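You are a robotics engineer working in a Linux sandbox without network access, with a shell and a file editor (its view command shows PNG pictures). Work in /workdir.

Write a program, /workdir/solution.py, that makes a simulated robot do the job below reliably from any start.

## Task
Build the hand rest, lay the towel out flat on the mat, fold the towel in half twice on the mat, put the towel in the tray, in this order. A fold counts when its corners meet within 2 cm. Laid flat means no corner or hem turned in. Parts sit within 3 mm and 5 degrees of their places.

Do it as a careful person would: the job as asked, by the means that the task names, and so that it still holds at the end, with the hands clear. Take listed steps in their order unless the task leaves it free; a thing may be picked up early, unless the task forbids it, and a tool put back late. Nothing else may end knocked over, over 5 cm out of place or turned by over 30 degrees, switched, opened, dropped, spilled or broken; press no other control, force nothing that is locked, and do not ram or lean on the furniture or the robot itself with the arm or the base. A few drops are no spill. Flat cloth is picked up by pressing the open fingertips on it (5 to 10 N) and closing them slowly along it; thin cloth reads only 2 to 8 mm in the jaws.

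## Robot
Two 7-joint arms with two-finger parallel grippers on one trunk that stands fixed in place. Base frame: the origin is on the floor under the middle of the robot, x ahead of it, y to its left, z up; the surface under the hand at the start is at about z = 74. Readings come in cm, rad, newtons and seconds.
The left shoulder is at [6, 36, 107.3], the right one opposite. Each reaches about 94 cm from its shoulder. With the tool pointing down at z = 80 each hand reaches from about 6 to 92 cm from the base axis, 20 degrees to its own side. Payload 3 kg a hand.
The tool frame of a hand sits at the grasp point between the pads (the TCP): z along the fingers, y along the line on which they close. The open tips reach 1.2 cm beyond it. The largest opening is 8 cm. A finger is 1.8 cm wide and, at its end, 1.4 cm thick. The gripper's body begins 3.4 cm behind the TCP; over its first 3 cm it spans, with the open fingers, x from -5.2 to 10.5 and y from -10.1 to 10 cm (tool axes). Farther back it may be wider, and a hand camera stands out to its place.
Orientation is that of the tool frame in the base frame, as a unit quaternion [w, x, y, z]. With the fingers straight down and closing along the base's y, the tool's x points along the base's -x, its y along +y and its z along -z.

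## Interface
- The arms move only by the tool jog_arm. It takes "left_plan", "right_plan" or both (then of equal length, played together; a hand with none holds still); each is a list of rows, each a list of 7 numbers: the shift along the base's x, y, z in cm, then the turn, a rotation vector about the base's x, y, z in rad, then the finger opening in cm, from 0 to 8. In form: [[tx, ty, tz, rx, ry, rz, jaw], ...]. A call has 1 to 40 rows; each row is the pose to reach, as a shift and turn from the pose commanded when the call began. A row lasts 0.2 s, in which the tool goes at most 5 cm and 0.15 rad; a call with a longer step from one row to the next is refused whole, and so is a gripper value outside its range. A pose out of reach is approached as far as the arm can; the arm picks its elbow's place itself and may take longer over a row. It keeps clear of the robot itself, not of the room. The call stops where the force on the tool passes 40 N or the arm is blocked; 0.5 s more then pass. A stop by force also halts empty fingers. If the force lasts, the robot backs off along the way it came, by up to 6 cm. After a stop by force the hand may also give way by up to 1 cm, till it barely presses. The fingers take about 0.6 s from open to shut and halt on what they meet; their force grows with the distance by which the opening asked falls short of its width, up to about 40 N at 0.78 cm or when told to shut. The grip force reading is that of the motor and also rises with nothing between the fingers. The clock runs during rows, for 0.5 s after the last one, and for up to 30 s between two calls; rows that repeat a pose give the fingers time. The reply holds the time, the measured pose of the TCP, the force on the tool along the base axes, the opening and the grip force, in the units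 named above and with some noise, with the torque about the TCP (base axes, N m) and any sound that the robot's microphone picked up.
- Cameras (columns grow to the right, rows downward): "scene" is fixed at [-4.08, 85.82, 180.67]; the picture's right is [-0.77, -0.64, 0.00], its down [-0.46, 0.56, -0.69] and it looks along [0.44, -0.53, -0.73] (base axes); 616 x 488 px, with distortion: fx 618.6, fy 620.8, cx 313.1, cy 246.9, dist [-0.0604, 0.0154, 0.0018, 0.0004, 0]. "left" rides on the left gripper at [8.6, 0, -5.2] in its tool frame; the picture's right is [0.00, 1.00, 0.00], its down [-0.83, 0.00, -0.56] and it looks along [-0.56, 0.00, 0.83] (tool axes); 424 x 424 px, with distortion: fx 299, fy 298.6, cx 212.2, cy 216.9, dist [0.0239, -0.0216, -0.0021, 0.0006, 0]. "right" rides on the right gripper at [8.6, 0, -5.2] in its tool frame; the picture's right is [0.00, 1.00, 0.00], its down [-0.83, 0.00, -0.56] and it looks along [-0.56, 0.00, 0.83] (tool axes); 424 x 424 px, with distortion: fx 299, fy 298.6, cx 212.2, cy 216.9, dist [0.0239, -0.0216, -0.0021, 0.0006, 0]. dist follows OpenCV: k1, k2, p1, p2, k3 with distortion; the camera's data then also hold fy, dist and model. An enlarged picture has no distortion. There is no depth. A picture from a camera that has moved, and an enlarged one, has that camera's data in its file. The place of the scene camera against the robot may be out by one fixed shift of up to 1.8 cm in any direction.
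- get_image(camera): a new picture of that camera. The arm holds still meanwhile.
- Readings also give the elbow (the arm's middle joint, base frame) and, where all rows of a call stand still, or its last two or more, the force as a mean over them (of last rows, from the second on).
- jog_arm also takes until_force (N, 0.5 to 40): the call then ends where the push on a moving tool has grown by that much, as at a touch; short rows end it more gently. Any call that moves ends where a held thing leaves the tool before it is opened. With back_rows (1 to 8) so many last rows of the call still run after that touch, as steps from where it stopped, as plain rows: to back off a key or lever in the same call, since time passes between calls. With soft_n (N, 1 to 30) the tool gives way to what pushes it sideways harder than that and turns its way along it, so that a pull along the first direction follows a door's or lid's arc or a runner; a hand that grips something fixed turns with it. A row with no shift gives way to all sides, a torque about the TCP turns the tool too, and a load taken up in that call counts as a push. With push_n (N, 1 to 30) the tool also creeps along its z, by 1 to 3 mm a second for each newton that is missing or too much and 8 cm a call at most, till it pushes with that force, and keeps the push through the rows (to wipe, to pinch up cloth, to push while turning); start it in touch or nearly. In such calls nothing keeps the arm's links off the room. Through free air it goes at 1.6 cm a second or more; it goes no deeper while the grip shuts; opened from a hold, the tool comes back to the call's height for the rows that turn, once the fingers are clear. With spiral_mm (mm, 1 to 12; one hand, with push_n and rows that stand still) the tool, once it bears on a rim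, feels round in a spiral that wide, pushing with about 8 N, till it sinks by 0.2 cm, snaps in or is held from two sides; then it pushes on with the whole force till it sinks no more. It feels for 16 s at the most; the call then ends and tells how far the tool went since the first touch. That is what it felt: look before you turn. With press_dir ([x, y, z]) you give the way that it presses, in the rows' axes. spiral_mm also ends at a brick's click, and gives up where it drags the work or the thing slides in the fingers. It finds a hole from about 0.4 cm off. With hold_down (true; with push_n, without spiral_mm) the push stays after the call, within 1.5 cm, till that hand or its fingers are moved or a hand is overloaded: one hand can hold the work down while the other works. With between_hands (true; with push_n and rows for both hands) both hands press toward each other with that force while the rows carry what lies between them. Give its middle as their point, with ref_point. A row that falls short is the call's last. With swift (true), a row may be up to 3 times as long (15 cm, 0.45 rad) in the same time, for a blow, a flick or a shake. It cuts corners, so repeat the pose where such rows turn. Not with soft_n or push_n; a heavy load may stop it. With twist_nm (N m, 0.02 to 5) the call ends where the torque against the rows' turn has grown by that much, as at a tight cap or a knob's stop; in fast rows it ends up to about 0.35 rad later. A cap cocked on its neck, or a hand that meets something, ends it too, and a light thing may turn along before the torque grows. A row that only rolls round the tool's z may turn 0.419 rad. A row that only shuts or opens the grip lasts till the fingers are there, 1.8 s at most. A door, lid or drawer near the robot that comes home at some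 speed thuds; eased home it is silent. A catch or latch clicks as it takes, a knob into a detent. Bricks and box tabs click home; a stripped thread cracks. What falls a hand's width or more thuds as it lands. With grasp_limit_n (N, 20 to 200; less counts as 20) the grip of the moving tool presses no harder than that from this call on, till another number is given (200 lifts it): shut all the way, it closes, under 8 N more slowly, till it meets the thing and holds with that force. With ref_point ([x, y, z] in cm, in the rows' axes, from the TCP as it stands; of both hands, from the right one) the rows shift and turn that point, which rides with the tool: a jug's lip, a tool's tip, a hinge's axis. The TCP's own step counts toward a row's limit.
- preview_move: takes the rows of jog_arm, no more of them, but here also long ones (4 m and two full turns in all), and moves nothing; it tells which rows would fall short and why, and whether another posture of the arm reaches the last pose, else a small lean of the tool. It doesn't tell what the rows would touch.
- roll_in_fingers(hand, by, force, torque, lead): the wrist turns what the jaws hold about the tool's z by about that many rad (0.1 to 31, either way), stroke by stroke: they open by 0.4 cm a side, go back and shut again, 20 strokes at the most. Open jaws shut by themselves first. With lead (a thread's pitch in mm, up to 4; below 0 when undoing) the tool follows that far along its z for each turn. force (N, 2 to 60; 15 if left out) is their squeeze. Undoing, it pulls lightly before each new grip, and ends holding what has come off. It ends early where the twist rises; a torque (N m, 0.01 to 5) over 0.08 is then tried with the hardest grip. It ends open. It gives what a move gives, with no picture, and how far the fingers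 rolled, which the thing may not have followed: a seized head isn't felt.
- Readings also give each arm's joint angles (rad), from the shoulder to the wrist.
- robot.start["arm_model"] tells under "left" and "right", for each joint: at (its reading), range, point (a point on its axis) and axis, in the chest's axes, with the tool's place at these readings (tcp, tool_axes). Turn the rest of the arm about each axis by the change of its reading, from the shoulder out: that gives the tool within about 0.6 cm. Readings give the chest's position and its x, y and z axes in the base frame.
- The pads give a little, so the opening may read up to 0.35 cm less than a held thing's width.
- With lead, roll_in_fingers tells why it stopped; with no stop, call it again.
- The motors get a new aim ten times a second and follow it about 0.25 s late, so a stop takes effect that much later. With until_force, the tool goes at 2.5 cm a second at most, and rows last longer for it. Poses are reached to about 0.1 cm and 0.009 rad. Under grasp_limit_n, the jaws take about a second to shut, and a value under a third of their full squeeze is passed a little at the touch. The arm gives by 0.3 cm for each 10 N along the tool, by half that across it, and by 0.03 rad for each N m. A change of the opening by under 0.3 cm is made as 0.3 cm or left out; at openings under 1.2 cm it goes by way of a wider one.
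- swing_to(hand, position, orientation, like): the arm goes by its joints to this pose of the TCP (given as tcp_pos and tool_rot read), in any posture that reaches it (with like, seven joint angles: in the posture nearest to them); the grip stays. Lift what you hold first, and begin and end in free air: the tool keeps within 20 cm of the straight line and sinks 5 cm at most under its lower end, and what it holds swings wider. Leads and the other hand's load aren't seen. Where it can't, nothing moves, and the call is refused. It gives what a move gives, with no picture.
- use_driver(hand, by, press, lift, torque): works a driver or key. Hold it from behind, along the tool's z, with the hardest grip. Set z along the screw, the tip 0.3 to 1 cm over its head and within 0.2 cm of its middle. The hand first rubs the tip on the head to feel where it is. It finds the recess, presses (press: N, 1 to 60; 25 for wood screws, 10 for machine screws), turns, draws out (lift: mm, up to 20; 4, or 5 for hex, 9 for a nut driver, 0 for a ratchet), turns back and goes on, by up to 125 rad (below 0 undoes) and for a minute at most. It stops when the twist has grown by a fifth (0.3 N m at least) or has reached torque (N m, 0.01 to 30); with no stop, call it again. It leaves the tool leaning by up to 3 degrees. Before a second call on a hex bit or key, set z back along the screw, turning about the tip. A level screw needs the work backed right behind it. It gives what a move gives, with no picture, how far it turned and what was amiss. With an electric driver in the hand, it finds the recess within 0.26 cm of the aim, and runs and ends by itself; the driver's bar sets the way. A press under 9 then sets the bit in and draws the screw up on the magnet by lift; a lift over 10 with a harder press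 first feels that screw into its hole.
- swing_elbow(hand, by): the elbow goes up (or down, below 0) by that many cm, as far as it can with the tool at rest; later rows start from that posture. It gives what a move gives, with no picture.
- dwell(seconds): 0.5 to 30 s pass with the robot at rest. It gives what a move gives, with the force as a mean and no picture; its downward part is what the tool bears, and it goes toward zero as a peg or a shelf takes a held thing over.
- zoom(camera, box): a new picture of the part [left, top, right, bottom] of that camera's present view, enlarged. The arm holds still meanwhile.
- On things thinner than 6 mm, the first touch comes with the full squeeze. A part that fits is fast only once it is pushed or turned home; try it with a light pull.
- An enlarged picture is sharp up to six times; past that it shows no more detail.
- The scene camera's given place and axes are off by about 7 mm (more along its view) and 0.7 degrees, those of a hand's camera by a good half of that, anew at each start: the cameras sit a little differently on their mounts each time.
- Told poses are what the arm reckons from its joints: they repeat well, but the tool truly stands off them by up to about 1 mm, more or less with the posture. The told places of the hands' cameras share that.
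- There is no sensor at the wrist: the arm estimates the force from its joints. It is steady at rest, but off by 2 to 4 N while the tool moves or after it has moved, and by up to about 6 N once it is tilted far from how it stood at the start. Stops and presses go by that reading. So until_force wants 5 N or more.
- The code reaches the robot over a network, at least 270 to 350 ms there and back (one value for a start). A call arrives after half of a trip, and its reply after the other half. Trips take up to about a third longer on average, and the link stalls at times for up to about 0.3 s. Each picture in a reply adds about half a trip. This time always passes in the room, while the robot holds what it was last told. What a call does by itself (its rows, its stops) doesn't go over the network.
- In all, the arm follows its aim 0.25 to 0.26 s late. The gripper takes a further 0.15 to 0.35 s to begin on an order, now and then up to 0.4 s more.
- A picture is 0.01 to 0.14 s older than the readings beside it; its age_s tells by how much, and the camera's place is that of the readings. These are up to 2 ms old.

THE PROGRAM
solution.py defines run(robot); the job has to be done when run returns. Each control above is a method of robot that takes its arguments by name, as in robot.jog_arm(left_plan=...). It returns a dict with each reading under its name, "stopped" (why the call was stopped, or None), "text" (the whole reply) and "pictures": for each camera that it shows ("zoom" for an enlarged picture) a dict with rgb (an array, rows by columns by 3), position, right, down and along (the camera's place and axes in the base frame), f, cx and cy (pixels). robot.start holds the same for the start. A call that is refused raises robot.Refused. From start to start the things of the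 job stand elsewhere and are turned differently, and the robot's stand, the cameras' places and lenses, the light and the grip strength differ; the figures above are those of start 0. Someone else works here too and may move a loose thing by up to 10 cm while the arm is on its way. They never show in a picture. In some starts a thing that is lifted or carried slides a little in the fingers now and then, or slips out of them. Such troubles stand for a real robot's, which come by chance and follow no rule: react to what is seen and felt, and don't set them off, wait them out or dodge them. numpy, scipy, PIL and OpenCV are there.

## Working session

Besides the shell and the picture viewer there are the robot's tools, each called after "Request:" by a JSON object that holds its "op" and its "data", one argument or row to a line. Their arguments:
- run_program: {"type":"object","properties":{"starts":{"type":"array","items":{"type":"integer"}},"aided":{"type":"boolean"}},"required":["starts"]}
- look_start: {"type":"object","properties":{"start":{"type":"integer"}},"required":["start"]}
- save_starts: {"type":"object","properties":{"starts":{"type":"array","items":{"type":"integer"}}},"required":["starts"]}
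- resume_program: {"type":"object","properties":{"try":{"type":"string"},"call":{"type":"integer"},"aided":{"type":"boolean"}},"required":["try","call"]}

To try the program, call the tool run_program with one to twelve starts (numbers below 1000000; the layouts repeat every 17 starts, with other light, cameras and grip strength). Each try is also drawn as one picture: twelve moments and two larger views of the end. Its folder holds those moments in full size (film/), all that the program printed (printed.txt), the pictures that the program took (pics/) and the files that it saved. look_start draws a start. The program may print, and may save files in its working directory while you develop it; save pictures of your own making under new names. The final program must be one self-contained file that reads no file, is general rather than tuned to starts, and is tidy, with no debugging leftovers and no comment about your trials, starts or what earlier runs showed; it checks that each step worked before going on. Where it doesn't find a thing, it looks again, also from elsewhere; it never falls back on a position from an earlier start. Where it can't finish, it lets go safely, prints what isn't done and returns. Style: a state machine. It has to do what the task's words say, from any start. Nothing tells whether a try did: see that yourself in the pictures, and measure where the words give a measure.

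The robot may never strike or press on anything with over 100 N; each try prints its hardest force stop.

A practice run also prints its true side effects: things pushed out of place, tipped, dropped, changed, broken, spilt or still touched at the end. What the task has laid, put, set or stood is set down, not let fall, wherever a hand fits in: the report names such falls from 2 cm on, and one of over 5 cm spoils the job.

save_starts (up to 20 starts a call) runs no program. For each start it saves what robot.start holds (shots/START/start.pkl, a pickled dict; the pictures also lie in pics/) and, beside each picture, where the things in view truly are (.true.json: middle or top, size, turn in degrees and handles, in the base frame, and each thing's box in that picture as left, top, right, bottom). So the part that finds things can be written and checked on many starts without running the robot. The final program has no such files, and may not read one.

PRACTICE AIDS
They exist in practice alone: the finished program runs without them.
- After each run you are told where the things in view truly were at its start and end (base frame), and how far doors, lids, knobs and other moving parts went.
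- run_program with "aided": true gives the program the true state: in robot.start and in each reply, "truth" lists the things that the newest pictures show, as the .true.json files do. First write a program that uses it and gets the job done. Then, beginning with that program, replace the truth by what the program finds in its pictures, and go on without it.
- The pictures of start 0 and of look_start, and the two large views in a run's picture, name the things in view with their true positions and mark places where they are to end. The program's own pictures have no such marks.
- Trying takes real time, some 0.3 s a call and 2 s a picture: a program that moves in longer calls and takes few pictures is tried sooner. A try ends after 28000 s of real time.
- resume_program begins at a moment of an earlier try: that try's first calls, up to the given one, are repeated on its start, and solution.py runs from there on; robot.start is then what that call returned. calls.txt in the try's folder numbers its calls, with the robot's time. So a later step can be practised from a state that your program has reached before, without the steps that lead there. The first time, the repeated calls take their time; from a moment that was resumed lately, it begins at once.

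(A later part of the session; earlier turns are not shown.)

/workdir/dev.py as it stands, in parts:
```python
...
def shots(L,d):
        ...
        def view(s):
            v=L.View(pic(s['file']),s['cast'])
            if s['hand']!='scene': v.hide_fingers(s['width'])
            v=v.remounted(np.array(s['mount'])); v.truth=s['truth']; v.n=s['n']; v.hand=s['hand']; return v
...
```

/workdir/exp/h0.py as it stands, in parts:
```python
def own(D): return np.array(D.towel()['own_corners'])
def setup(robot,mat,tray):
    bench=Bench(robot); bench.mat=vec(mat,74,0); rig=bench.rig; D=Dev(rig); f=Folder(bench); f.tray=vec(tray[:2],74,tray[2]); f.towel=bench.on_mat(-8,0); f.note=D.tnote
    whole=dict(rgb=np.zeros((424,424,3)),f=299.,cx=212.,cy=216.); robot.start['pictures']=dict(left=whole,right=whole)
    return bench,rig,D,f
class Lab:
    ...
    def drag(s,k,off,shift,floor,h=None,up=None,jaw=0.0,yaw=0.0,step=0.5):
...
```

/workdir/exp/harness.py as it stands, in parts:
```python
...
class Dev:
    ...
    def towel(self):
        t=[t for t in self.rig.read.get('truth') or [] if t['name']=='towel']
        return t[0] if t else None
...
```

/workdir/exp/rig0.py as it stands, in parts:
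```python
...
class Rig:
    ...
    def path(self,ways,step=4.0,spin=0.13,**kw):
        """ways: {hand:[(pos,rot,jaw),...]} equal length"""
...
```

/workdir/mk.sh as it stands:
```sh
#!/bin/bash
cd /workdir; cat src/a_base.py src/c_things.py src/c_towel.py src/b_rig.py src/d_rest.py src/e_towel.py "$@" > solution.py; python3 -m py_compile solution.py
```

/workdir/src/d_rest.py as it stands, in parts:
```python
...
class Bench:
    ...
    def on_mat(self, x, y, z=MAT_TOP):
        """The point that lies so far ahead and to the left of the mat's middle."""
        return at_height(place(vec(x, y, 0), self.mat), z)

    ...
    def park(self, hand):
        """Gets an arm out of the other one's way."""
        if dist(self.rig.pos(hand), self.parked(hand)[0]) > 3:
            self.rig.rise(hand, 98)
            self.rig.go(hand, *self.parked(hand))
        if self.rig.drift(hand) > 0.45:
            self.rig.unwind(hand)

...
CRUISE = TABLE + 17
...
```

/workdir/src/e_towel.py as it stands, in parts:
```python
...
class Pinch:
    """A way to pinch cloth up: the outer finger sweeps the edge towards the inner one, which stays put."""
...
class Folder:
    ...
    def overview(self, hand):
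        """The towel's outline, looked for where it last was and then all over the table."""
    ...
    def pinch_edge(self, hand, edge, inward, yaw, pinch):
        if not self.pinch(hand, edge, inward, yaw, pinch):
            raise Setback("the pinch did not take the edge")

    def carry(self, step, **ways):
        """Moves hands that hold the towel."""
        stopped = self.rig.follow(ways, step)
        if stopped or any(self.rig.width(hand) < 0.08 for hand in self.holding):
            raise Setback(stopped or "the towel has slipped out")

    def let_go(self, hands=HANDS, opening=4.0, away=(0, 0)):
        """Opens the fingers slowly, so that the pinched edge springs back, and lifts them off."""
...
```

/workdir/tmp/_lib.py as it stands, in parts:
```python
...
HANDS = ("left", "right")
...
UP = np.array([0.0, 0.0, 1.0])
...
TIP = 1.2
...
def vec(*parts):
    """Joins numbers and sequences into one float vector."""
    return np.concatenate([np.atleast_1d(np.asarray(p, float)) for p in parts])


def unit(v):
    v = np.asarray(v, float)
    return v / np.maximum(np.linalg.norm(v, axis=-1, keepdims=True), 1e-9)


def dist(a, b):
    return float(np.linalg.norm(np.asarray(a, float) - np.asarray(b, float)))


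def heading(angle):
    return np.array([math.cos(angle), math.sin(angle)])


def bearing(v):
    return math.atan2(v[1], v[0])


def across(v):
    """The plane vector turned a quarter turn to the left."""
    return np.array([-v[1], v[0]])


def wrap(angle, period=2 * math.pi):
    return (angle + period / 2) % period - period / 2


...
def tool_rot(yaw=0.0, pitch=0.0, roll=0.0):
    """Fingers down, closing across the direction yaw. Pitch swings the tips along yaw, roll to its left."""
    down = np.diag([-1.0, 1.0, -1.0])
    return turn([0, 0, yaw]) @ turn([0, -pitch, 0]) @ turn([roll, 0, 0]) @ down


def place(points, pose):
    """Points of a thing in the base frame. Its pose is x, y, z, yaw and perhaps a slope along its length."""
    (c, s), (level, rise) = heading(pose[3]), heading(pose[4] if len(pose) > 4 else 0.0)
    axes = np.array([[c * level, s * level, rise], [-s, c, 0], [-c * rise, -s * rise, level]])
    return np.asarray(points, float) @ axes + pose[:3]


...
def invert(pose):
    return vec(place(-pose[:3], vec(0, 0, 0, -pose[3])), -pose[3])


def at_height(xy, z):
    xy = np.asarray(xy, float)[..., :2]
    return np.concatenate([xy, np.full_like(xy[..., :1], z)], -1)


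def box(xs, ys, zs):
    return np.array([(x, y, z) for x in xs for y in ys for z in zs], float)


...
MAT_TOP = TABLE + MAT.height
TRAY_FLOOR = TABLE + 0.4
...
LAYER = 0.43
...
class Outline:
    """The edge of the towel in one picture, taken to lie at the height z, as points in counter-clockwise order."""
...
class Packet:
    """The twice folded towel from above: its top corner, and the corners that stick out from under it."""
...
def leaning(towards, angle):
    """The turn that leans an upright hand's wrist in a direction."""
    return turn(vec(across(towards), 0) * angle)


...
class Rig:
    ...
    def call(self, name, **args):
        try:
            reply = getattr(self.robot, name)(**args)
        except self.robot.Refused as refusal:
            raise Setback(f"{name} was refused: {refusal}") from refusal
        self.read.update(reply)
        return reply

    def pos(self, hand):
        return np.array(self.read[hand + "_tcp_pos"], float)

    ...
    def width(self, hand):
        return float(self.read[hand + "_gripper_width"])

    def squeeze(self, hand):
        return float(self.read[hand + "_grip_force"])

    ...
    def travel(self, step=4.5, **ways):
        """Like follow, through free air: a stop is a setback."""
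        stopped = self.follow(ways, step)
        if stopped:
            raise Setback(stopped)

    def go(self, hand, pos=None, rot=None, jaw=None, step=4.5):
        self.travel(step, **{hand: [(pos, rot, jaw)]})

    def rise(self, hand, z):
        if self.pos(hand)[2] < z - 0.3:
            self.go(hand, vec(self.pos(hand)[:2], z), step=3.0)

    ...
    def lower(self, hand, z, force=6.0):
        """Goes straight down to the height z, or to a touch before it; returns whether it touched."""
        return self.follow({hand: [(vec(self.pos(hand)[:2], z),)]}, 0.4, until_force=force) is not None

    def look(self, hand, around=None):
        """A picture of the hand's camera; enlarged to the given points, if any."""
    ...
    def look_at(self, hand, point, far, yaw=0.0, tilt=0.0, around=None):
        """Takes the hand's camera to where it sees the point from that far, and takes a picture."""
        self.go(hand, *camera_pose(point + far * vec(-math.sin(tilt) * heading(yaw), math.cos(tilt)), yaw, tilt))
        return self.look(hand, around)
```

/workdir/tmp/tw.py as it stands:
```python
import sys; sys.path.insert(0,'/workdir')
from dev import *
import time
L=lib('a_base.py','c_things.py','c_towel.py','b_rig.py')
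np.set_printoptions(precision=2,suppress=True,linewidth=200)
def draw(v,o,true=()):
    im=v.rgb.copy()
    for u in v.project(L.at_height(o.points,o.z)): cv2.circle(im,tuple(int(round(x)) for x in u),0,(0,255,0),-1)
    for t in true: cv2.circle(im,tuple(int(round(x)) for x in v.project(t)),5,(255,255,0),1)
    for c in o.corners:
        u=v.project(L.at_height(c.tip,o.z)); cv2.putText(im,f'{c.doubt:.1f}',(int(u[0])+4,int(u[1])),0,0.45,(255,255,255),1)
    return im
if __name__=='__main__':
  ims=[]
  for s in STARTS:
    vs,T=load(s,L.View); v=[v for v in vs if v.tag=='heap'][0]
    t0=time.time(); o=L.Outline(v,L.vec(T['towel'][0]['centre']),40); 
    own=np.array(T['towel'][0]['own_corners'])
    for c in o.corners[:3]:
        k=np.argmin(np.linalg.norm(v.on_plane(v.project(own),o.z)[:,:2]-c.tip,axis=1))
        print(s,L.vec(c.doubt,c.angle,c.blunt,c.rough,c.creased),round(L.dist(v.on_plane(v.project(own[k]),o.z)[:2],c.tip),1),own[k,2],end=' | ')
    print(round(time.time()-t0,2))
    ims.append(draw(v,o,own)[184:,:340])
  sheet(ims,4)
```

```bash
cd /workdir && cat >> exp/h0.py <<'E'
    def rel(s):
        s.rig.look('right'); C=own(s.D)[s.ids]; s.last=C
        q=s.quad(); a=unit(q[1]-q[0]+q[2]-q[3]+across(q[1]-q[2])+across(q[0]-q[3])); A=np.array([a,across(a)])
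        return (C[1:,:2]-C[0,:2])@A.T
    def quad(s):
        c=np.array(s.D.towel()['corners'])[:,:2]; m=c.mean(0); return np.array(sorted(c,key=lambda p:bearing(p-m)))
    def show(s,tag,before=None):
        r=s.rel(); P=np.vstack([[0,0],r]); f=lambda R:' '.join('(%.1f %.1f)'%tuple(p) for p in R)
        print(tag,f(r),'max %.1f'%max(dist(a,b) for a in P for b in P),'' if before is None else 'd '+f(r-before),file=getattr(s,'out',None),flush=True); return r
    def transfer(s,f,k,pinch,goal,zfloor,z0,lay=((7.6,14),(-2.4,4.6),(-4.4,2.6)),opening=5.5):
        rig,hand=s.rig,'right'; rig.rise(hand,CRUISE); rig.go(hand,jaw=8.0)
        q=[c.tip for c in f.overview(hand).quad()]; a,b=q[k],q[(k+1)%4]; edge,inward=(a+b)/2,across(unit(b-a))
        yaw=min((bearing(inward)+face*math.pi/2 for face in (1,-1)),key=lambda y:abs(wrap(y-0.8)))
        f.pinch_edge(hand,vec(edge,z0+4*LAYER),inward,yaw,pinch); w=rig.width(hand)
        start,swing=rig.pos(hand),wrap(goal[2]-bearing(inward),math.pi/2)
        back,floor=vec(heading(bearing(inward)+swing),0),vec(goal[:2],zfloor)
        lifting=[(start+vec(inward*x,z),) for x,z in ((1.5,3.5),(8,11),(10,18))]
        f.carry(1.5,**{hand:lifting+[(floor+9.5*back+20*UP,tool_rot(yaw+swing))]})
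        f.carry(1.5,**{hand:[(floor+x*back+z*UP,) for x,z in lay]})
        f.towel=vec(goal[:2]); f.let_go(HANDS,opening); return w
    def tighten(s,f):
        for _ in range(2):
            r=s.rel(); way=(r[0]*0.25+vec(0,0.15))-r[2]
            if np.linalg.norm(way)<0.4: break
            rig=s.rig; p=vec(s.last[3,:2]+(2.5,4),MAT_TOP+TIP); rig.travel(3.0,right=[(p+8*UP,tool_rot(),0.0),(p+3.5*UP,)])
            rig.lower('right',p[2],6); p=rig.pos('right')+0.12*UP; q=p+vec(way,0); rig.travel(0.5,right=[(p,),(q,),(q,),(q+UP,)]); rig.go('right',q+6*UP)
E
cat > exp/h3.py <<'E'
def run(robot):
    tray=(45.76,-39,-0.03); mat=(47,-12,0)
    bench,rig,D,f=setup(robot,(53.5,-7.6),tray); f.note=lambda *a:None; f.towel=vec(tray[:2])
    rig.look('right'); lab=Lab(D,np.argsort(own(D)[:,2])); r=lab.show('start')
    P=Pinch(6.5,0.5,1.6,6,2.5,0.8)
    for k in (3,1,2):
        w=lab.transfer(f,k,P,mat,MAT_TOP,TRAY_FLOOR); r=lab.show(f'to mat {k} {w}',r)
        lab.tighten(f); r=lab.show('tight',r)
        w=lab.transfer(f,k,P,tray,TRAY_FLOOR,MAT_TOP); r=lab.show(f'to tray {k} {w}',r)
E
./mk.sh exp/harness.py exp/h0.py exp/h3.py
```

```text
(no output)
```

Request:
{"op": "resume_program", "data": {
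  "try": "033_start7",
  "call": 415,
  "aided": true
}}

```text
start 7: the program ran to its end; ended at 1301 s after 120 calls; force stops 0; side effects: none; picture: runs/036_start7/film.png
truly, at the start (base frame, cm): hand rest foot middle [65.0, 22.9, 75.4], turned -90.0 degrees; hand rest leg middle [38.2, 21.7, 77.1], turned 93.0 degrees; hand rest leg middle [72.5, 13.0, 77.1], turned 106.0 degrees; hand rest cradle middle [47.2, 25.0, 75.3], turned -104.0 degrees; hand rest cushion middle [56.4, 23.0, 75.5], turned 89.0 degrees; towel middle [71.0, -41.3, 76.0], its own corners [[62.2, -46.8, 74.3], [69.3, -38.7, 74.2], [68.0, -26.6, 74.4], [84.1, -46.4, 74.5]], 37% lying open; mat top [53.5, -7.6, 74.2], turned 90.0 degrees; tray top [45.7, -39.0, 74.4], turned -92.0 degrees; tray middle [45.7, -39.0, 75.1], turned -92.0 degrees; hand rest leaflet middle [89.7, 11.0, 87.3], turned -86.0 degrees
truly, at the end (base frame, cm): hand rest foot middle [62.5, 30.3, 75.4], turned -161.0 degrees; hand rest leg middle [56.0, 28.1, 78.5], turned 25.0 degrees; hand rest leg middle [68.9, 32.6, 78.5], turned 33.0 degrees; hand rest cradle middle [62.4, 30.4, 81.7], turned -161.0 degrees; hand rest cushion middle [62.5, 30.4, 83.7], turned 19.0 degrees; towel middle [45.9, -39.4, 75.7], its own corners [[39.1, -47.3, 75.4], [40.2, -47.3, 75.0], [38.3, -44.7, 74.7], [39.3, -45.8, 77.0]], 26% lying open; mat top [53.5, -7.6, 74.2], turned 90.0 degrees; tray top [44.5, -39.6, 74.4], turned -92.0 degrees; tray middle [44.5, -39.6, 75.1], turned -92.0 degrees
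start (-0.0 -0.5) (-0.2 -0.4) (-0.3 1.5) max 2.0 
to mat 3 1.6 (-1.1 -0.6) (-1.8 -0.1) (-1.8 1.5) max 2.3 d (-1.1 -0.1) (-1.6 0.4) (-1.5 0.1)
tight (-1.0 -0.7) (-1.6 -0.9) (-1.3 0.8) max 1.8 d (0.2 -0.2) (0.2 -0.9) (0.5 -0.7)
to tray 3 1.52 (-2.3 -1.0) (-2.5 -1.1) (-2.4 0.6) max 2.7 d (-1.3 -0.3) (-0.9 -0.2) (-1.1 -0.2)
to mat 1 1.0 (0.7 -4.0) (1.3 -4.7) (1.2 -2.6) max 4.9 d (3.0 -3.0) (3.8 -3.6) (3.6 -3.2)
tight (0.5 -2.9) (0.7 -3.2) (0.1 -0.7) max 3.3 d (-0.2 1.1) (-0.6 1.5) (-1.1 1.9)
to tray 1 1.02 (1.0 -3.1) (-0.0 -2.6) (-0.9 0.9) max 4.4 d (0.5 -0.2) (-0.7 0.6) (-1.0 1.6)
to mat 2 1.28 (0.8 -1.6) (-0.2 -1.2) (-0.1 0.3) max 2.1 d (-0.2 1.5) (-0.2 1.4) (0.8 -0.6)
tight (0.8 -1.6) (-0.3 -1.2) (0.1 -0.1) max 1.8 d (0.0 0.0) (-0.1 -0.0) (0.2 -0.4)
to tray 2 0.96 (1.9 -2.6) (0.8 -2.6) (1.0 -1.1) max 3.2 d (1.1 -1.0) (1.1 -1.4) (0.9 -1.0)
```

```bash
cd /workdir && grep -n "TRAY" src/c_things.py; cat >> exp/h0.py <<'E'
    def edge(s,tray):
        """left edge y (tray frame) near the near end, and rightmost y"""
        rig=s.rig; rig.rise('right',CRUISE); rig.go('right',jaw=8.0)
        v=rig.look_at('right',vec(tray[:2],75.5),30,around=vec(tray[:2],75.5)+box((-11,11),(-11,11),(0,)))
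        o=Outline(v,vec(tray[:2]),14,TRAY_FLOOR+1.1); P=place(at_height(o.points,74),invert(vec(tray[:2],74,tray[2])))
        x0=P[:,0].min(); near=P[(P[:,0]>x0+1.5)&(P[:,0]<x0+4)]; far=P[(P[:,0]>x0+10)&(P[:,0]<x0+13)]
        print('  edges x0 %.1f near %.1f %.1f far %.1f %.1f'%(x0,near[:,1].min(),near[:,1].max(),far[:,1].min(),far[:,1].max()),file=getattr(s,'out',None))
        return x0,near[:,1].min(),near[:,1].max()
    def shove(s,tray,x,y0,y1,h=0.5):
        rig=s.rig; T=vec(tray[:2],TRAY_FLOOR+TIP+h,tray[2]); p,q=place(vec(x,y0,0),T),place(vec(x,y1,0),T)
        rig.travel(3.0,right=[(p+9*UP,tool_rot(tray[2]+math.pi/2),0.0),(p+3.5*UP,)])
        if rig.lower('right',p[2],6): print('touched',rig.pos('right')-p)
        rig.travel(0.5,right=[(q,),(q,),(q+(p-q)*0.5,)]); rig.go('right',rig.pos('right')+6*UP,step=2.0)
E
cat > exp/h4.py <<'E'
def run(robot):
    tray=(45.76,-39,-0.03)
    bench,rig,D,f=setup(robot,(53.5,-7.6),tray); f.note=lambda *a:None; f.towel=vec(tray[:2])
    rig.look('right'); lab=Lab(D,np.argsort(own(D)[:,2])); r=lab.show('start')
    x0,lo,hi=lab.edge(tray)
    lab.drag(3,(6,5),(0,-9.5-lo),TRAY_FLOOR,up=0.12)
    for width in (15.2,14.7,14.2,13.6):
        x0,lo,hi=lab.edge(tray)
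        lab.shove(tray,x0+3,hi+1.6,-9.9+width+0.9); r=lab.show(f'shove {width}',r); print(lab.last[:,2])
    lab.edge(tray)
E
./mk.sh exp/harness.py exp/h0.py exp/h4.py
```

```text
31:TRAY = Kind("tray", ("teal",), 20.5, 20.5, 2.2, [np.vstack([ring(19.9, 19.9, 1.5, 0), ring(20.5, 20.5, 1.8, 2.2)])])
41:TRAY_FLOOR = TABLE + 0.4
```

Request:
{"op": "resume_program", "data": {
  "try": "033_start7",
  "call": 415,
  "aided": true
}}

```text
start 7: the program ran to its end; ended at 1072 s after 51 calls; force stops 0; side effects: none; picture: runs/037_start7/film.png
truly, at the start (base frame, cm): hand rest foot middle [65.0, 22.9, 75.4], turned -90.0 degrees; hand rest leg middle [38.2, 21.7, 77.1], turned 93.0 degrees; hand rest leg middle [72.5, 13.0, 77.1], turned 106.0 degrees; hand rest cradle middle [47.2, 25.0, 75.3], turned -104.0 degrees; hand rest cushion middle [56.4, 23.0, 75.5], turned 89.0 degrees; towel middle [71.0, -41.3, 76.0], its own corners [[62.2, -46.8, 74.3], [69.3, -38.7, 74.2], [68.0, -26.6, 74.4], [84.1, -46.4, 74.5]], 37% lying open; mat top [53.5, -7.6, 74.2], turned 90.0 degrees; tray top [45.7, -39.0, 74.4], turned -92.0 degrees; tray middle [45.7, -39.0, 75.1], turned -92.0 degrees; hand rest leaflet middle [89.7, 11.0, 87.3], turned -86.0 degrees
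truly, at the end (base frame, cm): hand rest foot middle [62.5, 30.3, 75.4], turned -161.0 degrees; hand rest leg middle [56.0, 28.1, 78.5], turned 25.0 degrees; hand rest leg middle [68.9, 32.6, 78.5], turned 33.0 degrees; hand rest cradle middle [62.4, 30.4, 81.7], turned -161.0 degrees; hand rest cushion middle [62.5, 30.4, 83.7], turned 19.0 degrees; towel middle [45.7, -41.5, 75.7], its own corners [[38.2, -48.4, 75.9], [38.3, -48.4, 75.3], [38.3, -48.0, 74.7], [38.5, -46.6, 77.0]], 25% lying open; mat top [53.5, -7.6, 74.2], turned 90.0 degrees; tray top [45.7, -39.0, 74.4], turned -92.0 degrees; tray middle [45.7, -39.0, 75.1], turned -92.0 degrees
start (-0.0 -0.5) (-0.2 -0.4) (-0.3 1.5) max 2.0 
  edges x0 -7.1 near -7.2 8.4 far -8.1 7.5
c4 off(6, 5) by(0, np.float64(-2.347808725781853)) z0=1.42 z=1.48 Fz=1.7 F2=[0. 3. 1.] (-0.1 -2.1) (0.0 -2.1) (0.0 -2.2) (0.2 -2.3) | (0.0 -0.5 0.7) (-0.2 -0.5 1.2) (0.2 1.3 2.2) 
  edges x0 -7.0 near -9.3 6.1 far -9.3 5.4
shove 15.2 (0.0 -0.5) (-0.2 -0.5) (0.1 1.3) max 1.8 d (0.1 0.0) (0.1 -0.1) (0.4 -0.2)
[74.7 75.4 75.9 76.9]
  edges x0 -7.0 near -9.3 6.0 far -9.3 5.4
shove 14.7 (0.0 -0.4) (-0.2 -0.4) (0.1 1.4) max 1.8 d (-0.0 0.1) (-0.0 0.1) (-0.0 0.1)
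[74.7 75.4 75.9 76.9]
  edges x0 -7.0 near -9.3 5.9 far -9.3 5.4
shove 14.2 (0.0 -0.4) (-0.2 -0.4) (0.1 1.4) max 1.8 d (-0.0 -0.0) (-0.0 0.0) (0.0 -0.0)
[74.7 75.3 75.9 76.9]
  edges x0 -6.9 near -9.3 5.8 far -9.4 5.4
shove 13.6 (0.0 -0.4) (-0.1 -0.4) (0.1 1.4) max 1.8 d (-0.0 -0.0) (0.1 0.0) (0.0 -0.0)
[74.7 75.3 75.9 77. ]
  edges x0 -7.0 near -9.3 5.7 far -9.3 5.4
```

```bash
cd /workdir && cat >> exp/h0.py <<'E'
    def grab(s,f,pinch,share=0.5,z0=MAT_TOP):
        rig,hand=s.rig,'right'; rig.rise(hand,CRUISE); rig.go(hand,jaw=8.0)
        q=[c.tip for c in f.overview(hand).quad()]; a,b=q[0],q[1]; edge,inward=a+(b-a)*share,across(unit(b-a))
        yaw=min((bearing(inward)+face*math.pi/2 for face in (1,-1)),key=lambda y:abs(wrap(y-0.8)))
        f.pinch_edge(hand,vec(edge,z0+4*LAYER),inward,yaw,pinch); print('  w',rig.width(hand),rig.squeeze(hand),file=getattr(s,'out',None)); return inward,yaw
    def side(s,p):
        s.rig.look_at('left',vec(p[:2],76),22,0.0,1.15,vec(p[:2],76.5)+box((0,),(-7,7),(-3,4)))
E
cat > exp/h5.py <<'E'
def run(robot):
    tray=(45.76,-39,-0.03)
    bench,rig,D,f=setup(robot,(53.5,-7.6),tray); f.note=lambda *a:None; f.towel=bench.on_mat(-8,-8)
    rig.look('right'); lab=Lab(D,np.argsort(own(D)[:,2])); r=lab.show('start')
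    P=Pinch(6.5,0.5,1.6,6,2.5,0.8)
    for i in range(2):
        lab.grab(f,P); rig.look('right'); rig.call('get_image',camera='scene'); f.let_go(HANDS,5.5); r=lab.show('in place',r)
    q=lab.quad().mean(0)
    w=lab.transfer(f,0,P,vec(q,0),MAT_TOP,MAT_TOP); r=lab.show(f'mat {w}',r)
E
./mk.sh exp/harness.py exp/h0.py exp/h5.py
```

```text
(no output)
```

Request:
{"op": "resume_program", "data": {
  "try": "033_start7",
  "call": 393,
  "aided": true
}}

```text
start 7: the program ran to its end; ended at 1026 s after 45 calls; force stops 0; side effects: none; picture: runs/038_start7/film.png
truly, at the start (base frame, cm): hand rest foot middle [65.0, 22.9, 75.4], turned -90.0 degrees; hand rest leg middle [38.2, 21.7, 77.1], turned 93.0 degrees; hand rest leg middle [72.5, 13.0, 77.1], turned 106.0 degrees; hand rest cradle middle [47.2, 25.0, 75.3], turned -104.0 degrees; hand rest cushion middle [56.4, 23.0, 75.5], turned 89.0 degrees; towel middle [71.0, -41.3, 76.0], its own corners [[62.2, -46.8, 74.3], [69.3, -38.7, 74.2], [68.0, -26.6, 74.4], [84.1, -46.4, 74.5]], 37% lying open; mat top [53.5, -7.6, 74.2], turned 90.0 degrees; tray top [45.7, -39.0, 74.4], turned -92.0 degrees; tray middle [45.7, -39.0, 75.1], turned -92.0 degrees; hand rest leaflet middle [89.7, 11.0, 87.3], turned -86.0 degrees
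truly, at the end (base frame, cm): hand rest foot middle [62.5, 30.3, 75.4], turned -161.0 degrees; hand rest leg middle [56.0, 28.1, 78.5], turned 25.0 degrees; hand rest leg middle [68.9, 32.6, 78.5], turned 33.0 degrees; hand rest cradle middle [62.4, 30.4, 81.7], turned -161.0 degrees; hand rest cushion middle [62.5, 30.4, 83.7], turned 19.0 degrees; towel middle [44.1, -16.9, 75.8], its own corners [[37.8, -23.9, 75.5], [38.6, -24.5, 74.9], [38.0, -23.5, 74.5], [37.3, -22.1, 77.5]], 24% lying open; mat top [53.5, -7.6, 74.2], turned 90.0 degrees; tray top [45.7, -39.0, 74.4], turned -92.0 degrees; tray middle [45.7, -39.0, 75.1], turned -92.0 degrees
truly, parts that move: light switch rocker turns from -7 (shut) to 7 (open) degrees: 7 at the start, 7 to 7 on the way, 7 at the end
start (0.6 -0.7) (0.6 -0.8) (0.8 0.6) max 1.4 
  w 1.44 31.7
in place (0.2 -0.8) (-0.6 -0.8) (-0.8 0.7) max 1.8 d (-0.4 -0.1) (-1.2 0.1) (-1.6 0.2)
  w 1.4 33.7
in place (-0.3 -1.0) (-1.1 -0.7) (-1.1 0.7) max 1.9 d (-0.5 -0.2) (-0.5 0.0) (-0.3 0.0)
mat 1.36 (0.7 -0.9) (-0.2 -0.4) (-0.8 1.3) max 2.7 d (1.0 0.0) (1.0 0.3) (0.3 0.6)
```

```bash
cd /workdir && ls runs/038_start7/pics/*.png | head -20; python3 - <<'E'
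import glob,cv2,numpy as np
from PIL import Image
fs=[f for f in sorted(glob.glob('/workdir/runs/038_start7/pics/*.png')) if '/000_' not in f]
ims=[np.array(Image.open(f).convert('RGB')) for f in fs]
sel=[i for i,f in enumerate(fs) if 'scene' in f][0]
out=[cv2.resize(ims[i],(530,420) if 'scene' in fs[i] else (420,420)) for i in (sel-1,sel,sel+1)]
Image.fromarray(np.hstack(out)).save('/workdir/tmp/a.png')
E
```

```text
runs/038_start7/pics/446_zoom.png
runs/038_start7/pics/447_right.png
runs/038_start7/pics/448_right.png
runs/038_start7/pics/451_right.png
runs/038_start7/pics/457_right.png
runs/038_start7/pics/458_scene.png
runs/038_start7/pics/460_right.png
runs/038_start7/pics/466_right.png
runs/038_start7/pics/472_right.png
runs/038_start7/pics/473_scene.png
runs/038_start7/pics/475_right.png
runs/038_start7/pics/482_right.png
runs/038_start7/pics/492_right.png
```

View /workdir/tmp/a.png

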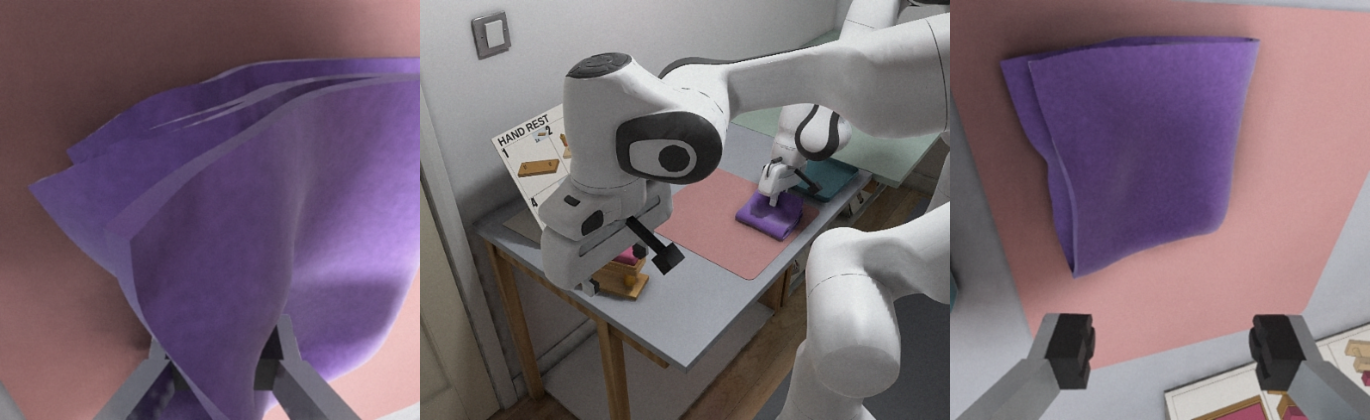

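```bash
cd /workdir && cat >> exp/h0.py <<'E'
    def stow(s,f,pinch,goal,zfloor,z0=MAT_TOP,share=0.5,high=2.6,side=0.0,opening=5.5,lean=0.0,steps=4,end=-4.4):
        rig,hand=s.rig,'right'
        inward,yaw=s.grab(f,pinch,share,z0)
        start,swing=rig.pos(hand),wrap(goal[2]-bearing(inward),math.pi/2)
        b=heading(bearing(inward)+swing); back=vec(b,0); floor=vec(goal[:2],zfloor)+vec(across(b),0)*(0.5-share)*15
        R=lambda k,sw=swing: leaning(b,lean*k)@tool_rot(yaw+sw)
        lifting=[(start+vec(inward*x,z),R(k,0)) for x,z,k in ((1.5,3.5,0.2),(8,11,0.8),(10,18,1))]
        f.carry(1.5,**{hand:lifting+[(floor+9.5*back+20*UP,R(1))]})
        f.carry(1.5,**{hand:[(floor+x*back+z*UP,R(k)) for x,z,k in ((7.6,14,1),(end+2,high+2,0.2),(end,high,0))]})
        pos,w=rig.pos(hand),rig.width(hand); del f.holding[hand]
        at=lambda j: pos-side*back*(j-w)/2
        way=[(at(j),None,j) for j in (*np.linspace(w+0.4,opening,steps),opening,opening)]
        rig.travel(3.0,right=way+[(at(opening)+2*UP,),(at(opening)+12*UP,)]); f.towel=vec(goal[:2])
E
cat > exp/h5.py <<'E'
def run(robot):
    tray=(45.76,-39,-0.03)
    bench,rig,D,f=setup(robot,(53.5,-7.6),tray); f.note=lambda *a:None; f.towel=bench.on_mat(-8,-8)
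    rig.look('right'); lab=Lab(D,np.argsort(own(D)[:,2])); r=lab.show('start')
    P=Pinch(6.5,0.5,1.6,6,2.5,0.8)
    lab.stow(f,P,tray,TRAY_FLOOR,high=4.2,side=0.7,opening=6.5,end=-3.4); r=lab.show('high',r)
    for i in range(3):
        lab.stow(f,P,tray,TRAY_FLOOR,TRAY_FLOOR,high=4.2,side=0.7,opening=6.5,end=-3.4); r=lab.show('high',r)
E
./mk.sh exp/harness.py exp/h0.py exp/h5.py
```

```text
(no output)
```

Request:
{"op": "resume_program", "data": {
  "try": "033_start7",
  "call": 393,
  "aided": true
}}

```text
start 7: the program crashed; ended at 977 s after 25 calls; force stops 0; side effects: none; picture: runs/039_start7/film.png
truly, at the start (base frame, cm): hand rest foot middle [65.0, 22.9, 75.4], turned -90.0 degrees; hand rest leg middle [38.2, 21.7, 77.1], turned 93.0 degrees; hand rest leg middle [72.5, 13.0, 77.1], turned 106.0 degrees; hand rest cradle middle [47.2, 25.0, 75.3], turned -104.0 degrees; hand rest cushion middle [56.4, 23.0, 75.5], turned 89.0 degrees; towel middle [71.0, -41.3, 76.0], its own corners [[62.2, -46.8, 74.3], [69.3, -38.7, 74.2], [68.0, -26.6, 74.4], [84.1, -46.4, 74.5]], 37% lying open; mat top [53.5, -7.6, 74.2], turned 90.0 degrees; tray top [45.7, -39.0, 74.4], turned -92.0 degrees; tray middle [45.7, -39.0, 75.1], turned -92.0 degrees; hand rest leaflet middle [89.7, 11.0, 87.3], turned -86.0 degrees
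truly, at the end (base frame, cm): hand rest foot middle [62.5, 30.3, 75.4], turned -161.0 degrees; hand rest leg middle [56.0, 28.1, 78.5], turned 25.0 degrees; hand rest leg middle [68.9, 32.6, 78.5], turned 33.0 degrees; hand rest cradle middle [62.4, 30.4, 81.7], turned -161.0 degrees; hand rest cushion middle [62.5, 30.4, 83.7], turned 19.0 degrees; towel middle [45.1, -38.0, 75.6], its own corners [[38.3, -45.1, 75.8], [38.2, -45.1, 75.2], [37.7, -44.7, 74.7], [38.4, -43.6, 77.0]], 25% lying open; mat top [53.5, -7.6, 74.2], turned 90.0 degrees; tray top [46.0, -35.7, 74.4], turned -92.0 degrees; tray middle [46.0, -35.7, 75.1], turned -92.0 degrees
start (0.6 -0.7) (0.6 -0.8) (0.8 0.6) max 1.4 
  w 1.42 31.8
high (0.6 -0.6) (0.3 -0.2) (0.5 1.5) max 2.1 d (0.0 0.1) (-0.3 0.6) (-0.3 0.9)
Traceback (most recent call last):
  File "solution.py", line 1805, in run
    lab.stow(f,P,tray,TRAY_FLOOR,TRAY_FLOOR,high=4.2,side=0.7,opening=6.5,end=-3.4); r=lab.show('high',r)
    ~~~~~~~~^^^^^^^^^^^^^^^^^^^^^^^^^^^^^^^^^^^^^^^^^^^^^^^^^^^^^^^^^^^^^^^^^^^^^^^
  File "solution.py", line 1787, in stow
    inward,yaw=s.grab(f,pinch,share,z0)
               ~~~~~~^^^^^^^^^^^^^^^^^^
  File "solution.py", line 1782, in grab
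    f.pinch_edge(hand,vec(edge,z0+4*LAYER),inward,yaw,pinch); print('  w',rig.width(hand),rig.squeeze(hand),file=getattr(s,'out',None)); return inward,yaw
    ~~~~~~~~~~~~^^^^^^^^^^^^^^^^^^^^^^^^^^^^^^^^^^^^^^^^^^^^
  File "solution.py", line 1330, in pinch_edge
    raise Setback("the pinch did not take the edge")
<run_path>.Setback: the pinch did not take the edge
```

```bash
cd /workdir && cat > exp/h5.py <<'E'
def run(robot):
    tray=(45.76,-39,-0.03)
    bench,rig,D,f=setup(robot,(53.5,-7.6),tray); f.note=lambda *a:None; f.towel=bench.on_mat(-8,-8)
    rig.look('right'); lab=Lab(D,np.argsort(own(D)[:,2])); r=lab.show('start')
    P=Pinch(6.5,0.5,1.6,6,2.5,0.8)
    bench.park('left')
    c=f.carry
    def carry(*a,**k):
        c(*a,**k); rig.look('right'); lab.last=own(D)[lab.ids]; print((lab.last-rig.pos('right')).round(1).tolist(), (np.array(D.towel()['centre'])-rig.pos('right')).round(1)); rig.call('zoom',camera='scene',box=[330,100,570,290])
    f.carry=carry
    lab.stow(f,P,tray,TRAY_FLOOR,high=3.4,side=0.7,opening=6.5,end=-3.6,lean=0.7); r=lab.show('lean',r)
E
./mk.sh exp/harness.py exp/h0.py exp/h5.py
```

```text
(no output)
```

Request:
{"op": "resume_program", "data": {
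  "try": "033_start7",
  "call": 393,
  "aided": true
}}

```text
start 7: the program ran to its end; ended at 954 s after 18 calls; force stops 0; side effects: none; picture: runs/040_start7/film.png
truly, at the start (base frame, cm): hand rest foot middle [65.0, 22.9, 75.4], turned -90.0 degrees; hand rest leg middle [38.2, 21.7, 77.1], turned 93.0 degrees; hand rest leg middle [72.5, 13.0, 77.1], turned 106.0 degrees; hand rest cradle middle [47.2, 25.0, 75.3], turned -104.0 degrees; hand rest cushion middle [56.4, 23.0, 75.5], turned 89.0 degrees; towel middle [71.0, -41.3, 76.0], its own corners [[62.2, -46.8, 74.3], [69.3, -38.7, 74.2], [68.0, -26.6, 74.4], [84.1, -46.4, 74.5]], 37% lying open; mat top [53.5, -7.6, 74.2], turned 90.0 degrees; tray top [45.7, -39.0, 74.4], turned -92.0 degrees; tray middle [45.7, -39.0, 75.1], turned -92.0 degrees; hand rest leaflet middle [89.7, 11.0, 87.3], turned -86.0 degrees
truly, at the end (base frame, cm): hand rest foot middle [62.5, 30.3, 75.4], turned -161.0 degrees; hand rest leg middle [56.0, 28.1, 78.5], turned 25.0 degrees; hand rest leg middle [68.9, 32.6, 78.5], turned 33.0 degrees; hand rest cradle middle [62.4, 30.4, 81.7], turned -161.0 degrees; hand rest cushion middle [62.5, 30.4, 83.7], turned 19.0 degrees; towel middle [45.1, -40.8, 76.2], its own corners [[38.2, -47.7, 75.6], [38.5, -47.6, 75.1], [40.3, -48.5, 74.7], [46.8, -38.3, 77.8]], 24% lying open; mat top [53.5, -7.6, 74.2], turned 90.0 degrees; tray top [45.7, -39.0, 74.4], turned -92.0 degrees; tray middle [45.7, -39.0, 75.1], turned -92.0 degrees
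start (0.6 -0.7) (0.6 -0.8) (0.8 0.6) max 1.4 
  w 1.4 31.1
[[-6.3, -4.7, -1.4], [-6.0, -3.7, 0.8], [-6.5, -3.3, 1.1], [0.5, 5.7, -3.6]] [-0.6 -0.7 -4.3]
[[-5.5, -3.8, -3.3], [-6.1, -3.5, -1.5], [-6.3, -3.6, -1.0], [1.7, 5.7, 1.0]] [-0.5  2.4 -1.6]
lean (-1.8 0.9) (-2.1 0.8) (6.5 10.2) max 12.7 d (-2.4 1.6) (-2.7 1.6) (5.7 9.6)
```

```bash
cd /workdir && cat >> exp/h0.py <<'E'
    def slide(s,f,pinch,goal,zfloor,z0=MAT_TOP,share=0.5,high=3.0,side=0.7,opening=6.5,lean=0.0,steps=4,end=-4.0,top=6.0):
        rig,hand=s.rig,'right'
        inward,yaw=s.grab(f,pinch,share,z0)
        start,swing=rig.pos(hand),wrap(goal[2]-bearing(inward),math.pi/2)
        b=heading(bearing(inward)+swing); back=vec(b,0); floor=vec(goal[:2],zfloor)+vec(across(b),0)*(0.5-share)*15
        R=lambda k,sw=swing: leaning(b,lean*k)@tool_rot(yaw+sw)
        f.carry(1.5,**{hand:[(vec(start[:2],zfloor+top),R(1,0)),(floor+11*back+top*UP,R(1)),(floor+(end-0.8)*back+top*UP,),(floor+end*back+high*UP,R(0))]})
        pos,w=rig.pos(hand),rig.width(hand); del f.holding[hand]
        at=lambda j: pos-side*back*(j-w)/2
        way=[(at(j),None,j) for j in (*np.linspace(w+0.4,opening,steps),opening,opening)]
        rig.travel(3.0,right=way+[(at(opening)+2*UP,),(at(opening)+12*UP,)]); f.towel=vec(goal[:2])
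E
cat > exp/h5.py <<'E'
def run(robot):
    tray=(45.76,-39,-0.03)
    bench,rig,D,f=setup(robot,(53.5,-7.6),tray); f.note=lambda *a:None; f.towel=bench.on_mat(-8,-8)
    rig.look('right'); lab=Lab(D,np.argsort(own(D)[:,2])); r=lab.show('start')
    P=Pinch(6.5,0.5,1.6,6,2.5,0.8)
    lab.slide(f,P,tray,TRAY_FLOOR); r=lab.show('slide',r); lab.edge(tray)
E
./mk.sh exp/harness.py exp/h0.py exp/h5.py
```

```text
(no output)
```

Request:
{"op": "resume_program", "data": {
  "try": "033_start7",
  "call": 393,
  "aided": true
}}

```text
start 7: the program ran to its end; ended at 952 s after 17 calls; force stops 0; side effects: none; picture: runs/041_start7/film.png
truly, at the start (base frame, cm): hand rest foot middle [65.0, 22.9, 75.4], turned -90.0 degrees; hand rest leg middle [38.2, 21.7, 77.1], turned 93.0 degrees; hand rest leg middle [72.5, 13.0, 77.1], turned 106.0 degrees; hand rest cradle middle [47.2, 25.0, 75.3], turned -104.0 degrees; hand rest cushion middle [56.4, 23.0, 75.5], turned 89.0 degrees; towel middle [71.0, -41.3, 76.0], its own corners [[62.2, -46.8, 74.3], [69.3, -38.7, 74.2], [68.0, -26.6, 74.4], [84.1, -46.4, 74.5]], 37% lying open; mat top [53.5, -7.6, 74.2], turned 90.0 degrees; tray top [45.7, -39.0, 74.4], turned -92.0 degrees; tray middle [45.7, -39.0, 75.1], turned -92.0 degrees; hand rest leaflet middle [89.7, 11.0, 87.3], turned -86.0 degrees
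truly, at the end (base frame, cm): hand rest foot middle [62.5, 30.3, 75.4], turned -161.0 degrees; hand rest leg middle [56.0, 28.1, 78.5], turned 25.0 degrees; hand rest leg middle [68.9, 32.6, 78.5], turned 33.0 degrees; hand rest cradle middle [62.4, 30.4, 81.7], turned -161.0 degrees; hand rest cushion middle [62.5, 30.4, 83.7], turned 19.0 degrees; towel middle [45.1, -40.2, 75.8], its own corners [[38.2, -47.6, 75.9], [38.7, -48.0, 75.5], [38.4, -47.1, 74.7], [38.2, -45.7, 76.8]], 25% lying open; mat top [53.5, -7.6, 74.2], turned 90.0 degrees; tray top [45.7, -39.4, 74.4], turned -92.0 degrees; tray middle [45.7, -39.4, 75.1], turned -92.0 degrees
start (0.6 -0.7) (0.6 -0.8) (0.8 0.6) max 1.4 
  w 1.44 31.9
slide (0.3 -0.9) (-0.2 -0.5) (-0.2 1.4) max 2.4 d (-0.3 -0.2) (-0.8 0.3) (-1.0 0.8)
  edges x0 -7.6 near -8.5 7.1 far -8.4 6.5
```

```bash
cd /workdir && sed -i 's/lab.slide(f,P,tray,TRAY_FLOOR);/lab.slide(f,P,tray,TRAY_FLOOR,share=0.2);/' exp/h5.py && ./mk.sh exp/harness.py exp/h0.py exp/h5.py
```

```text
(no output)
```

Request:
{"op": "resume_program", "data": {
  "try": "033_start7",
  "call": 393,
  "aided": true
}}

```text
start 7: the program ran to its end; ended at 951 s after 17 calls; force stops 0; side effects: none; picture: runs/042_start7/film.png
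truly, at the start (base frame, cm): hand rest foot middle [65.0, 22.9, 75.4], turned -90.0 degrees; hand rest leg middle [38.2, 21.7, 77.1], turned 93.0 degrees; hand rest leg middle [72.5, 13.0, 77.1], turned 106.0 degrees; hand rest cradle middle [47.2, 25.0, 75.3], turned -104.0 degrees; hand rest cushion middle [56.4, 23.0, 75.5], turned 89.0 degrees; towel middle [71.0, -41.3, 76.0], its own corners [[62.2, -46.8, 74.3], [69.3, -38.7, 74.2], [68.0, -26.6, 74.4], [84.1, -46.4, 74.5]], 37% lying open; mat top [53.5, -7.6, 74.2], turned 90.0 degrees; tray top [45.7, -39.0, 74.4], turned -92.0 degrees; tray middle [45.7, -39.0, 75.1], turned -92.0 degrees; hand rest leaflet middle [89.7, 11.0, 87.3], turned -86.0 degrees
truly, at the end (base frame, cm): hand rest foot middle [62.5, 30.3, 75.4], turned -161.0 degrees; hand rest leg middle [56.0, 28.1, 78.5], turned 25.0 degrees; hand rest leg middle [68.9, 32.6, 78.5], turned 33.0 degrees; hand rest cradle middle [62.4, 30.4, 81.7], turned -161.0 degrees; hand rest cushion middle [62.5, 30.4, 83.7], turned 19.0 degrees; towel middle [44.0, -40.2, 76.0], its own corners [[37.7, -47.3, 75.7], [37.8, -47.5, 74.9], [36.8, -44.1, 74.7], [37.8, -45.8, 78.5]], 24% lying open; mat top [53.5, -7.6, 74.2], turned 90.0 degrees; tray top [45.7, -39.5, 74.4], turned -91.0 degrees; tray middle [45.7, -39.5, 75.1], turned -91.0 degrees
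start (0.6 -0.7) (0.6 -0.8) (0.8 0.6) max 1.4 
  w 1.4 30.2
slide (0.9 -3.4) (0.8 -3.2) (0.9 -1.7) max 3.5 d (0.3 -2.7) (0.2 -2.4) (0.1 -2.3)
  edges x0 -9.0 near -8.1 6.4 far -8.3 6.7
```

```bash
cd /workdir && cat > tmp/cons.py <<'E'
import sys; sys.path.insert(0,'/workdir'); sys.path.insert(0,'/workdir/tmp')
from tw import *
R=[]
for d in sorted(glob.glob('/workdir/runs/033_start*')):
    run=d.split('/')[-1]
    for s in shots(L,run):
        if s['state'] in('check_twice','check_stowed') and 'zoom' in s['file']:
            t=[t for t in s['truth'] if t['name']=='towel'][0]; own=np.array(t['own_corners']); own=own[np.argsort(own[:,2])]
            fl=74.4 if s['state']=='check_stowed' else 74.2
            o=L.Outline(s.view(),np.array(t['centre']),16,fl+1.2); p=L.Packet(o); P=o.points@p.axes.T; C=own[:,:2]@p.axes.T
            x0=C[:,0].mean(); y0=C[:,1].mean()
            left=P[(abs(P[:,0]-x0-2)<1),1].max(); far=P[(abs(P[:,1]-y0-2)<1),0].max()
            R.append([2*left-C[0,1]-C[3,1],2*left-C[1,1]-C[2,1],2*far-C[0,0]-C[1,0],2*far-C[2,0]-C[3,0]])
            print(run[4:],s['state'][6:],np.array(R[-1]).round(1),(C[1:]-C[0]).round(1).ravel())
R=np.array(R); print(R.mean(0),R.std(0))
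E
python3 tmp/cons.py
```

```text
start1 twice [28.7 30.  30.1 29.6] [-0.1 -0.7 -0.1 -0.5  0.5  0. ]
start1 stowed [29.  30.3 29.9 30. ] [ 0.1 -0.9 -0.2 -0.6  0.2 -0.2]
start10 twice [29.3 31.3 31.2 29.5] [ 0.5 -0.9  1.2 -1.1  1.1  0.1]
start10 stowed [28.7 31.3 30.5 30.1] [ 0.4 -0.9  0.6 -0.7  0.2  1. ]
start10 stowed [28.6 31.2 30.9 30.5] [ 0.4 -0.9  0.6 -0.7  0.3  1. ]
start10 stowed [28.4 31.  31.1 30.7] [ 0.4 -0.8  0.5 -0.6  0.2  1.1]
start11 twice [30.  31.5 31.7 29.5] [ 0.7 -0.9  0.6 -0.9  2.3 -0.3]
start11 twice [30.1 32.  29.9 29.6] [ 0.7 -0.9  0.3 -0.8  0.7  0.2]
start11 stowed [28.8 31.6 29.6 30.1] [ 0.8 -1.   0.2 -0.6  0.1  1.2]
start11 stowed [28.8 31.7 30.1 30.5] [ 0.8 -1.1  0.2 -0.6  0.2  1.2]
start11 stowed [28.3 29.7 30.3 30.6] [ 0.6 -0.2  0.1 -0.1  0.2  1.1]
start12 twice [29.  30.3 29.6 29.1] [ 0.3 -0.3  0.2 -0.6  0.6  0.4]
start12 stowed [28.4 31.  29.7 29.5] [ 0.7 -1.3  0.2 -1.   0.7  0.3]
start15 twice [29.2 30.5 30.7 29.4] [ 0.6 -0.8  0.4 -1.   1.5 -0.5]
start15 twice [29.2 30.6 30.4 29.9] [ 0.6 -0.8  0.2 -0.8  0.9 -0.2]
start15 stowed [28.9 30.9 30.1 30.1] [ 0.7 -1.6  0.2 -1.4  0.5 -1. ]
start16 twice [29.5 31.1 30.2 29.6] [ 0.1 -0.2  0.2 -0.8  0.6  0.6]
start16 twice [29.7 31.2 30.2 29.7] [ 0.1 -0.2  0.2 -0.9  0.5  0.3]
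start16 stowed [29.2 31.6 29.9 29.8] [ 0.3 -0.5  0.2 -1.5  0.2  0.4]
start16 stowed [29.4 31.7 30.2 29.9] [ 0.2 -0.4  0.2 -1.4  0.4  0.5]
start16 stowed [29.1 31.4 30.4 30. ] [ 0.2 -0.5  0.3 -1.4  0.4  0.4]
start2 twice [29.9 30.7 30.1 29. ] [ 0.2 -0.6  0.2  0.   1.2  0.2]
start2 stowed [29.4 30.7 29.8 29.3] [ 0.1 -1.3 -0.1 -0.7  0.7 -0.7]
start3 twice [29.3 31.2 31.  29.6] [ 0.5 -1.   0.4 -1.2  1.6 -0.2]
start3 twice [29.6 31.4 30.5 29.9] [ 0.6 -1.   0.3 -1.3  0.9 -0.4]
start3 twice [29.5 31.5 28.8 30.2] [ 0.7 -1.  -0.4 -1.4 -0.3 -0.4]
start3 stowed [28.7 31.1 29.1 30.4] [ 0.6 -1.5 -0.4 -1.2 -0.3 -0.3]
start7 twice [28.7 30.6 31.2 29.5] [ 0.6 -0.7  0.6 -0.8  1.7  0.5]
start7 twice [28.7 30.8 30.8 30. ] [ 0.6 -0.7  0.7 -0.8  0.8  0.7]
start7 stowed [28.6 31.  30.2 30.7] [-0.  -0.5 -0.2 -0.4 -0.3  1.5]
start7 stowed [28.7 31.1 30.3 30.7] [-0.1 -0.5 -0.3 -0.3 -0.2  1.5]
start7 stowed [28.5 30.9 30.5 30.7] [-0.1 -0.5 -0.2 -0.4 -0.2  1.5]
start8 twice [29.4 30.3 30.7 28.4] [ 0.4  0.   1.6 -0.2  1.1  0.7]
start8 stowed [28.8 30.3 30.5 28.3] [ 0.3 -0.2  1.9 -0.7  0.6  0.6]
[29.07 30.98 30.3  29.83] [0.47 0.53 0.58 0.6 ]
```

```bash
cd /workdir
cat >> exp/h0.py <<'E'
    def loop(s,f,pinch,goal,z0=MAT_TOP,zf=MAT_TOP,top=6.0,high=3.0,opening=5.5,side=0.7,k=2,share=0.5):
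        rig,hand=s.rig,'right'; rig.rise(hand,CRUISE); rig.go(hand,jaw=8.0)
        q=[c.tip for c in f.overview(hand).quad()]; a,b=q[k],q[(k+1)%4]; edge,inward=a+(b-a)*share,across(unit(b-a))
        yaw=min((bearing(inward)+face*math.pi/2 for face in (1,-1)),key=lambda y:abs(wrap(y-0.8)))
        f.pinch_edge(hand,vec(edge,z0+4*LAYER),inward,yaw,pinch); w=rig.width(hand); rig.look(hand)
        start=rig.pos(hand); back=vec(inward,0); end=start-back*goal
        f.carry(1.5,**{hand:[(vec(start[:2],zf+top),),(vec(end[:2],zf+top),),(vec(end[:2],zf+high)+0.8*back,)]})
        pos=rig.pos(hand); del f.holding[hand]
        at=lambda j: pos-side*back*(j-w)/2
        way=[(at(j),None,j) for j in (*np.linspace(w+0.4,opening,4),opening,opening)]
        rig.travel(3.0,right=way+[(at(opening)+2*UP,),(at(opening)+12*UP,)]); f.towel=pos[:2]+5*inward; return w
E
cat > exp/h5.py <<'E'
def run(robot):
    tray=(45.76,-39,-0.03)
    bench,rig,D,f=setup(robot,(53.5,-7.6),tray); f.note=lambda *a:None; f.towel=bench.on_mat(-8,-8)
    rig.look('right'); lab=Lab(D,np.argsort(own(D)[:,2])); r=lab.show('start')
    for P in (Pinch(5.5,0.5,1.6,6,2.5,0.5),Pinch(4.5,0.5,1.5,6,2.5,0.5),Pinch(5.5,0.5,1.6,6,2.5,0.5),Pinch(6.5,0.5,1.6,6,2.5,0.5)):
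        try: w=lab.loop(f,P,4); r=lab.show(f'loop {P.opening} {w}',r)
        except Setback as e: print(e); f.let_go(); r=lab.show('fail',r)
E
./mk.sh exp/harness.py exp/h0.py exp/h5.py
```

```text
(no output)
```

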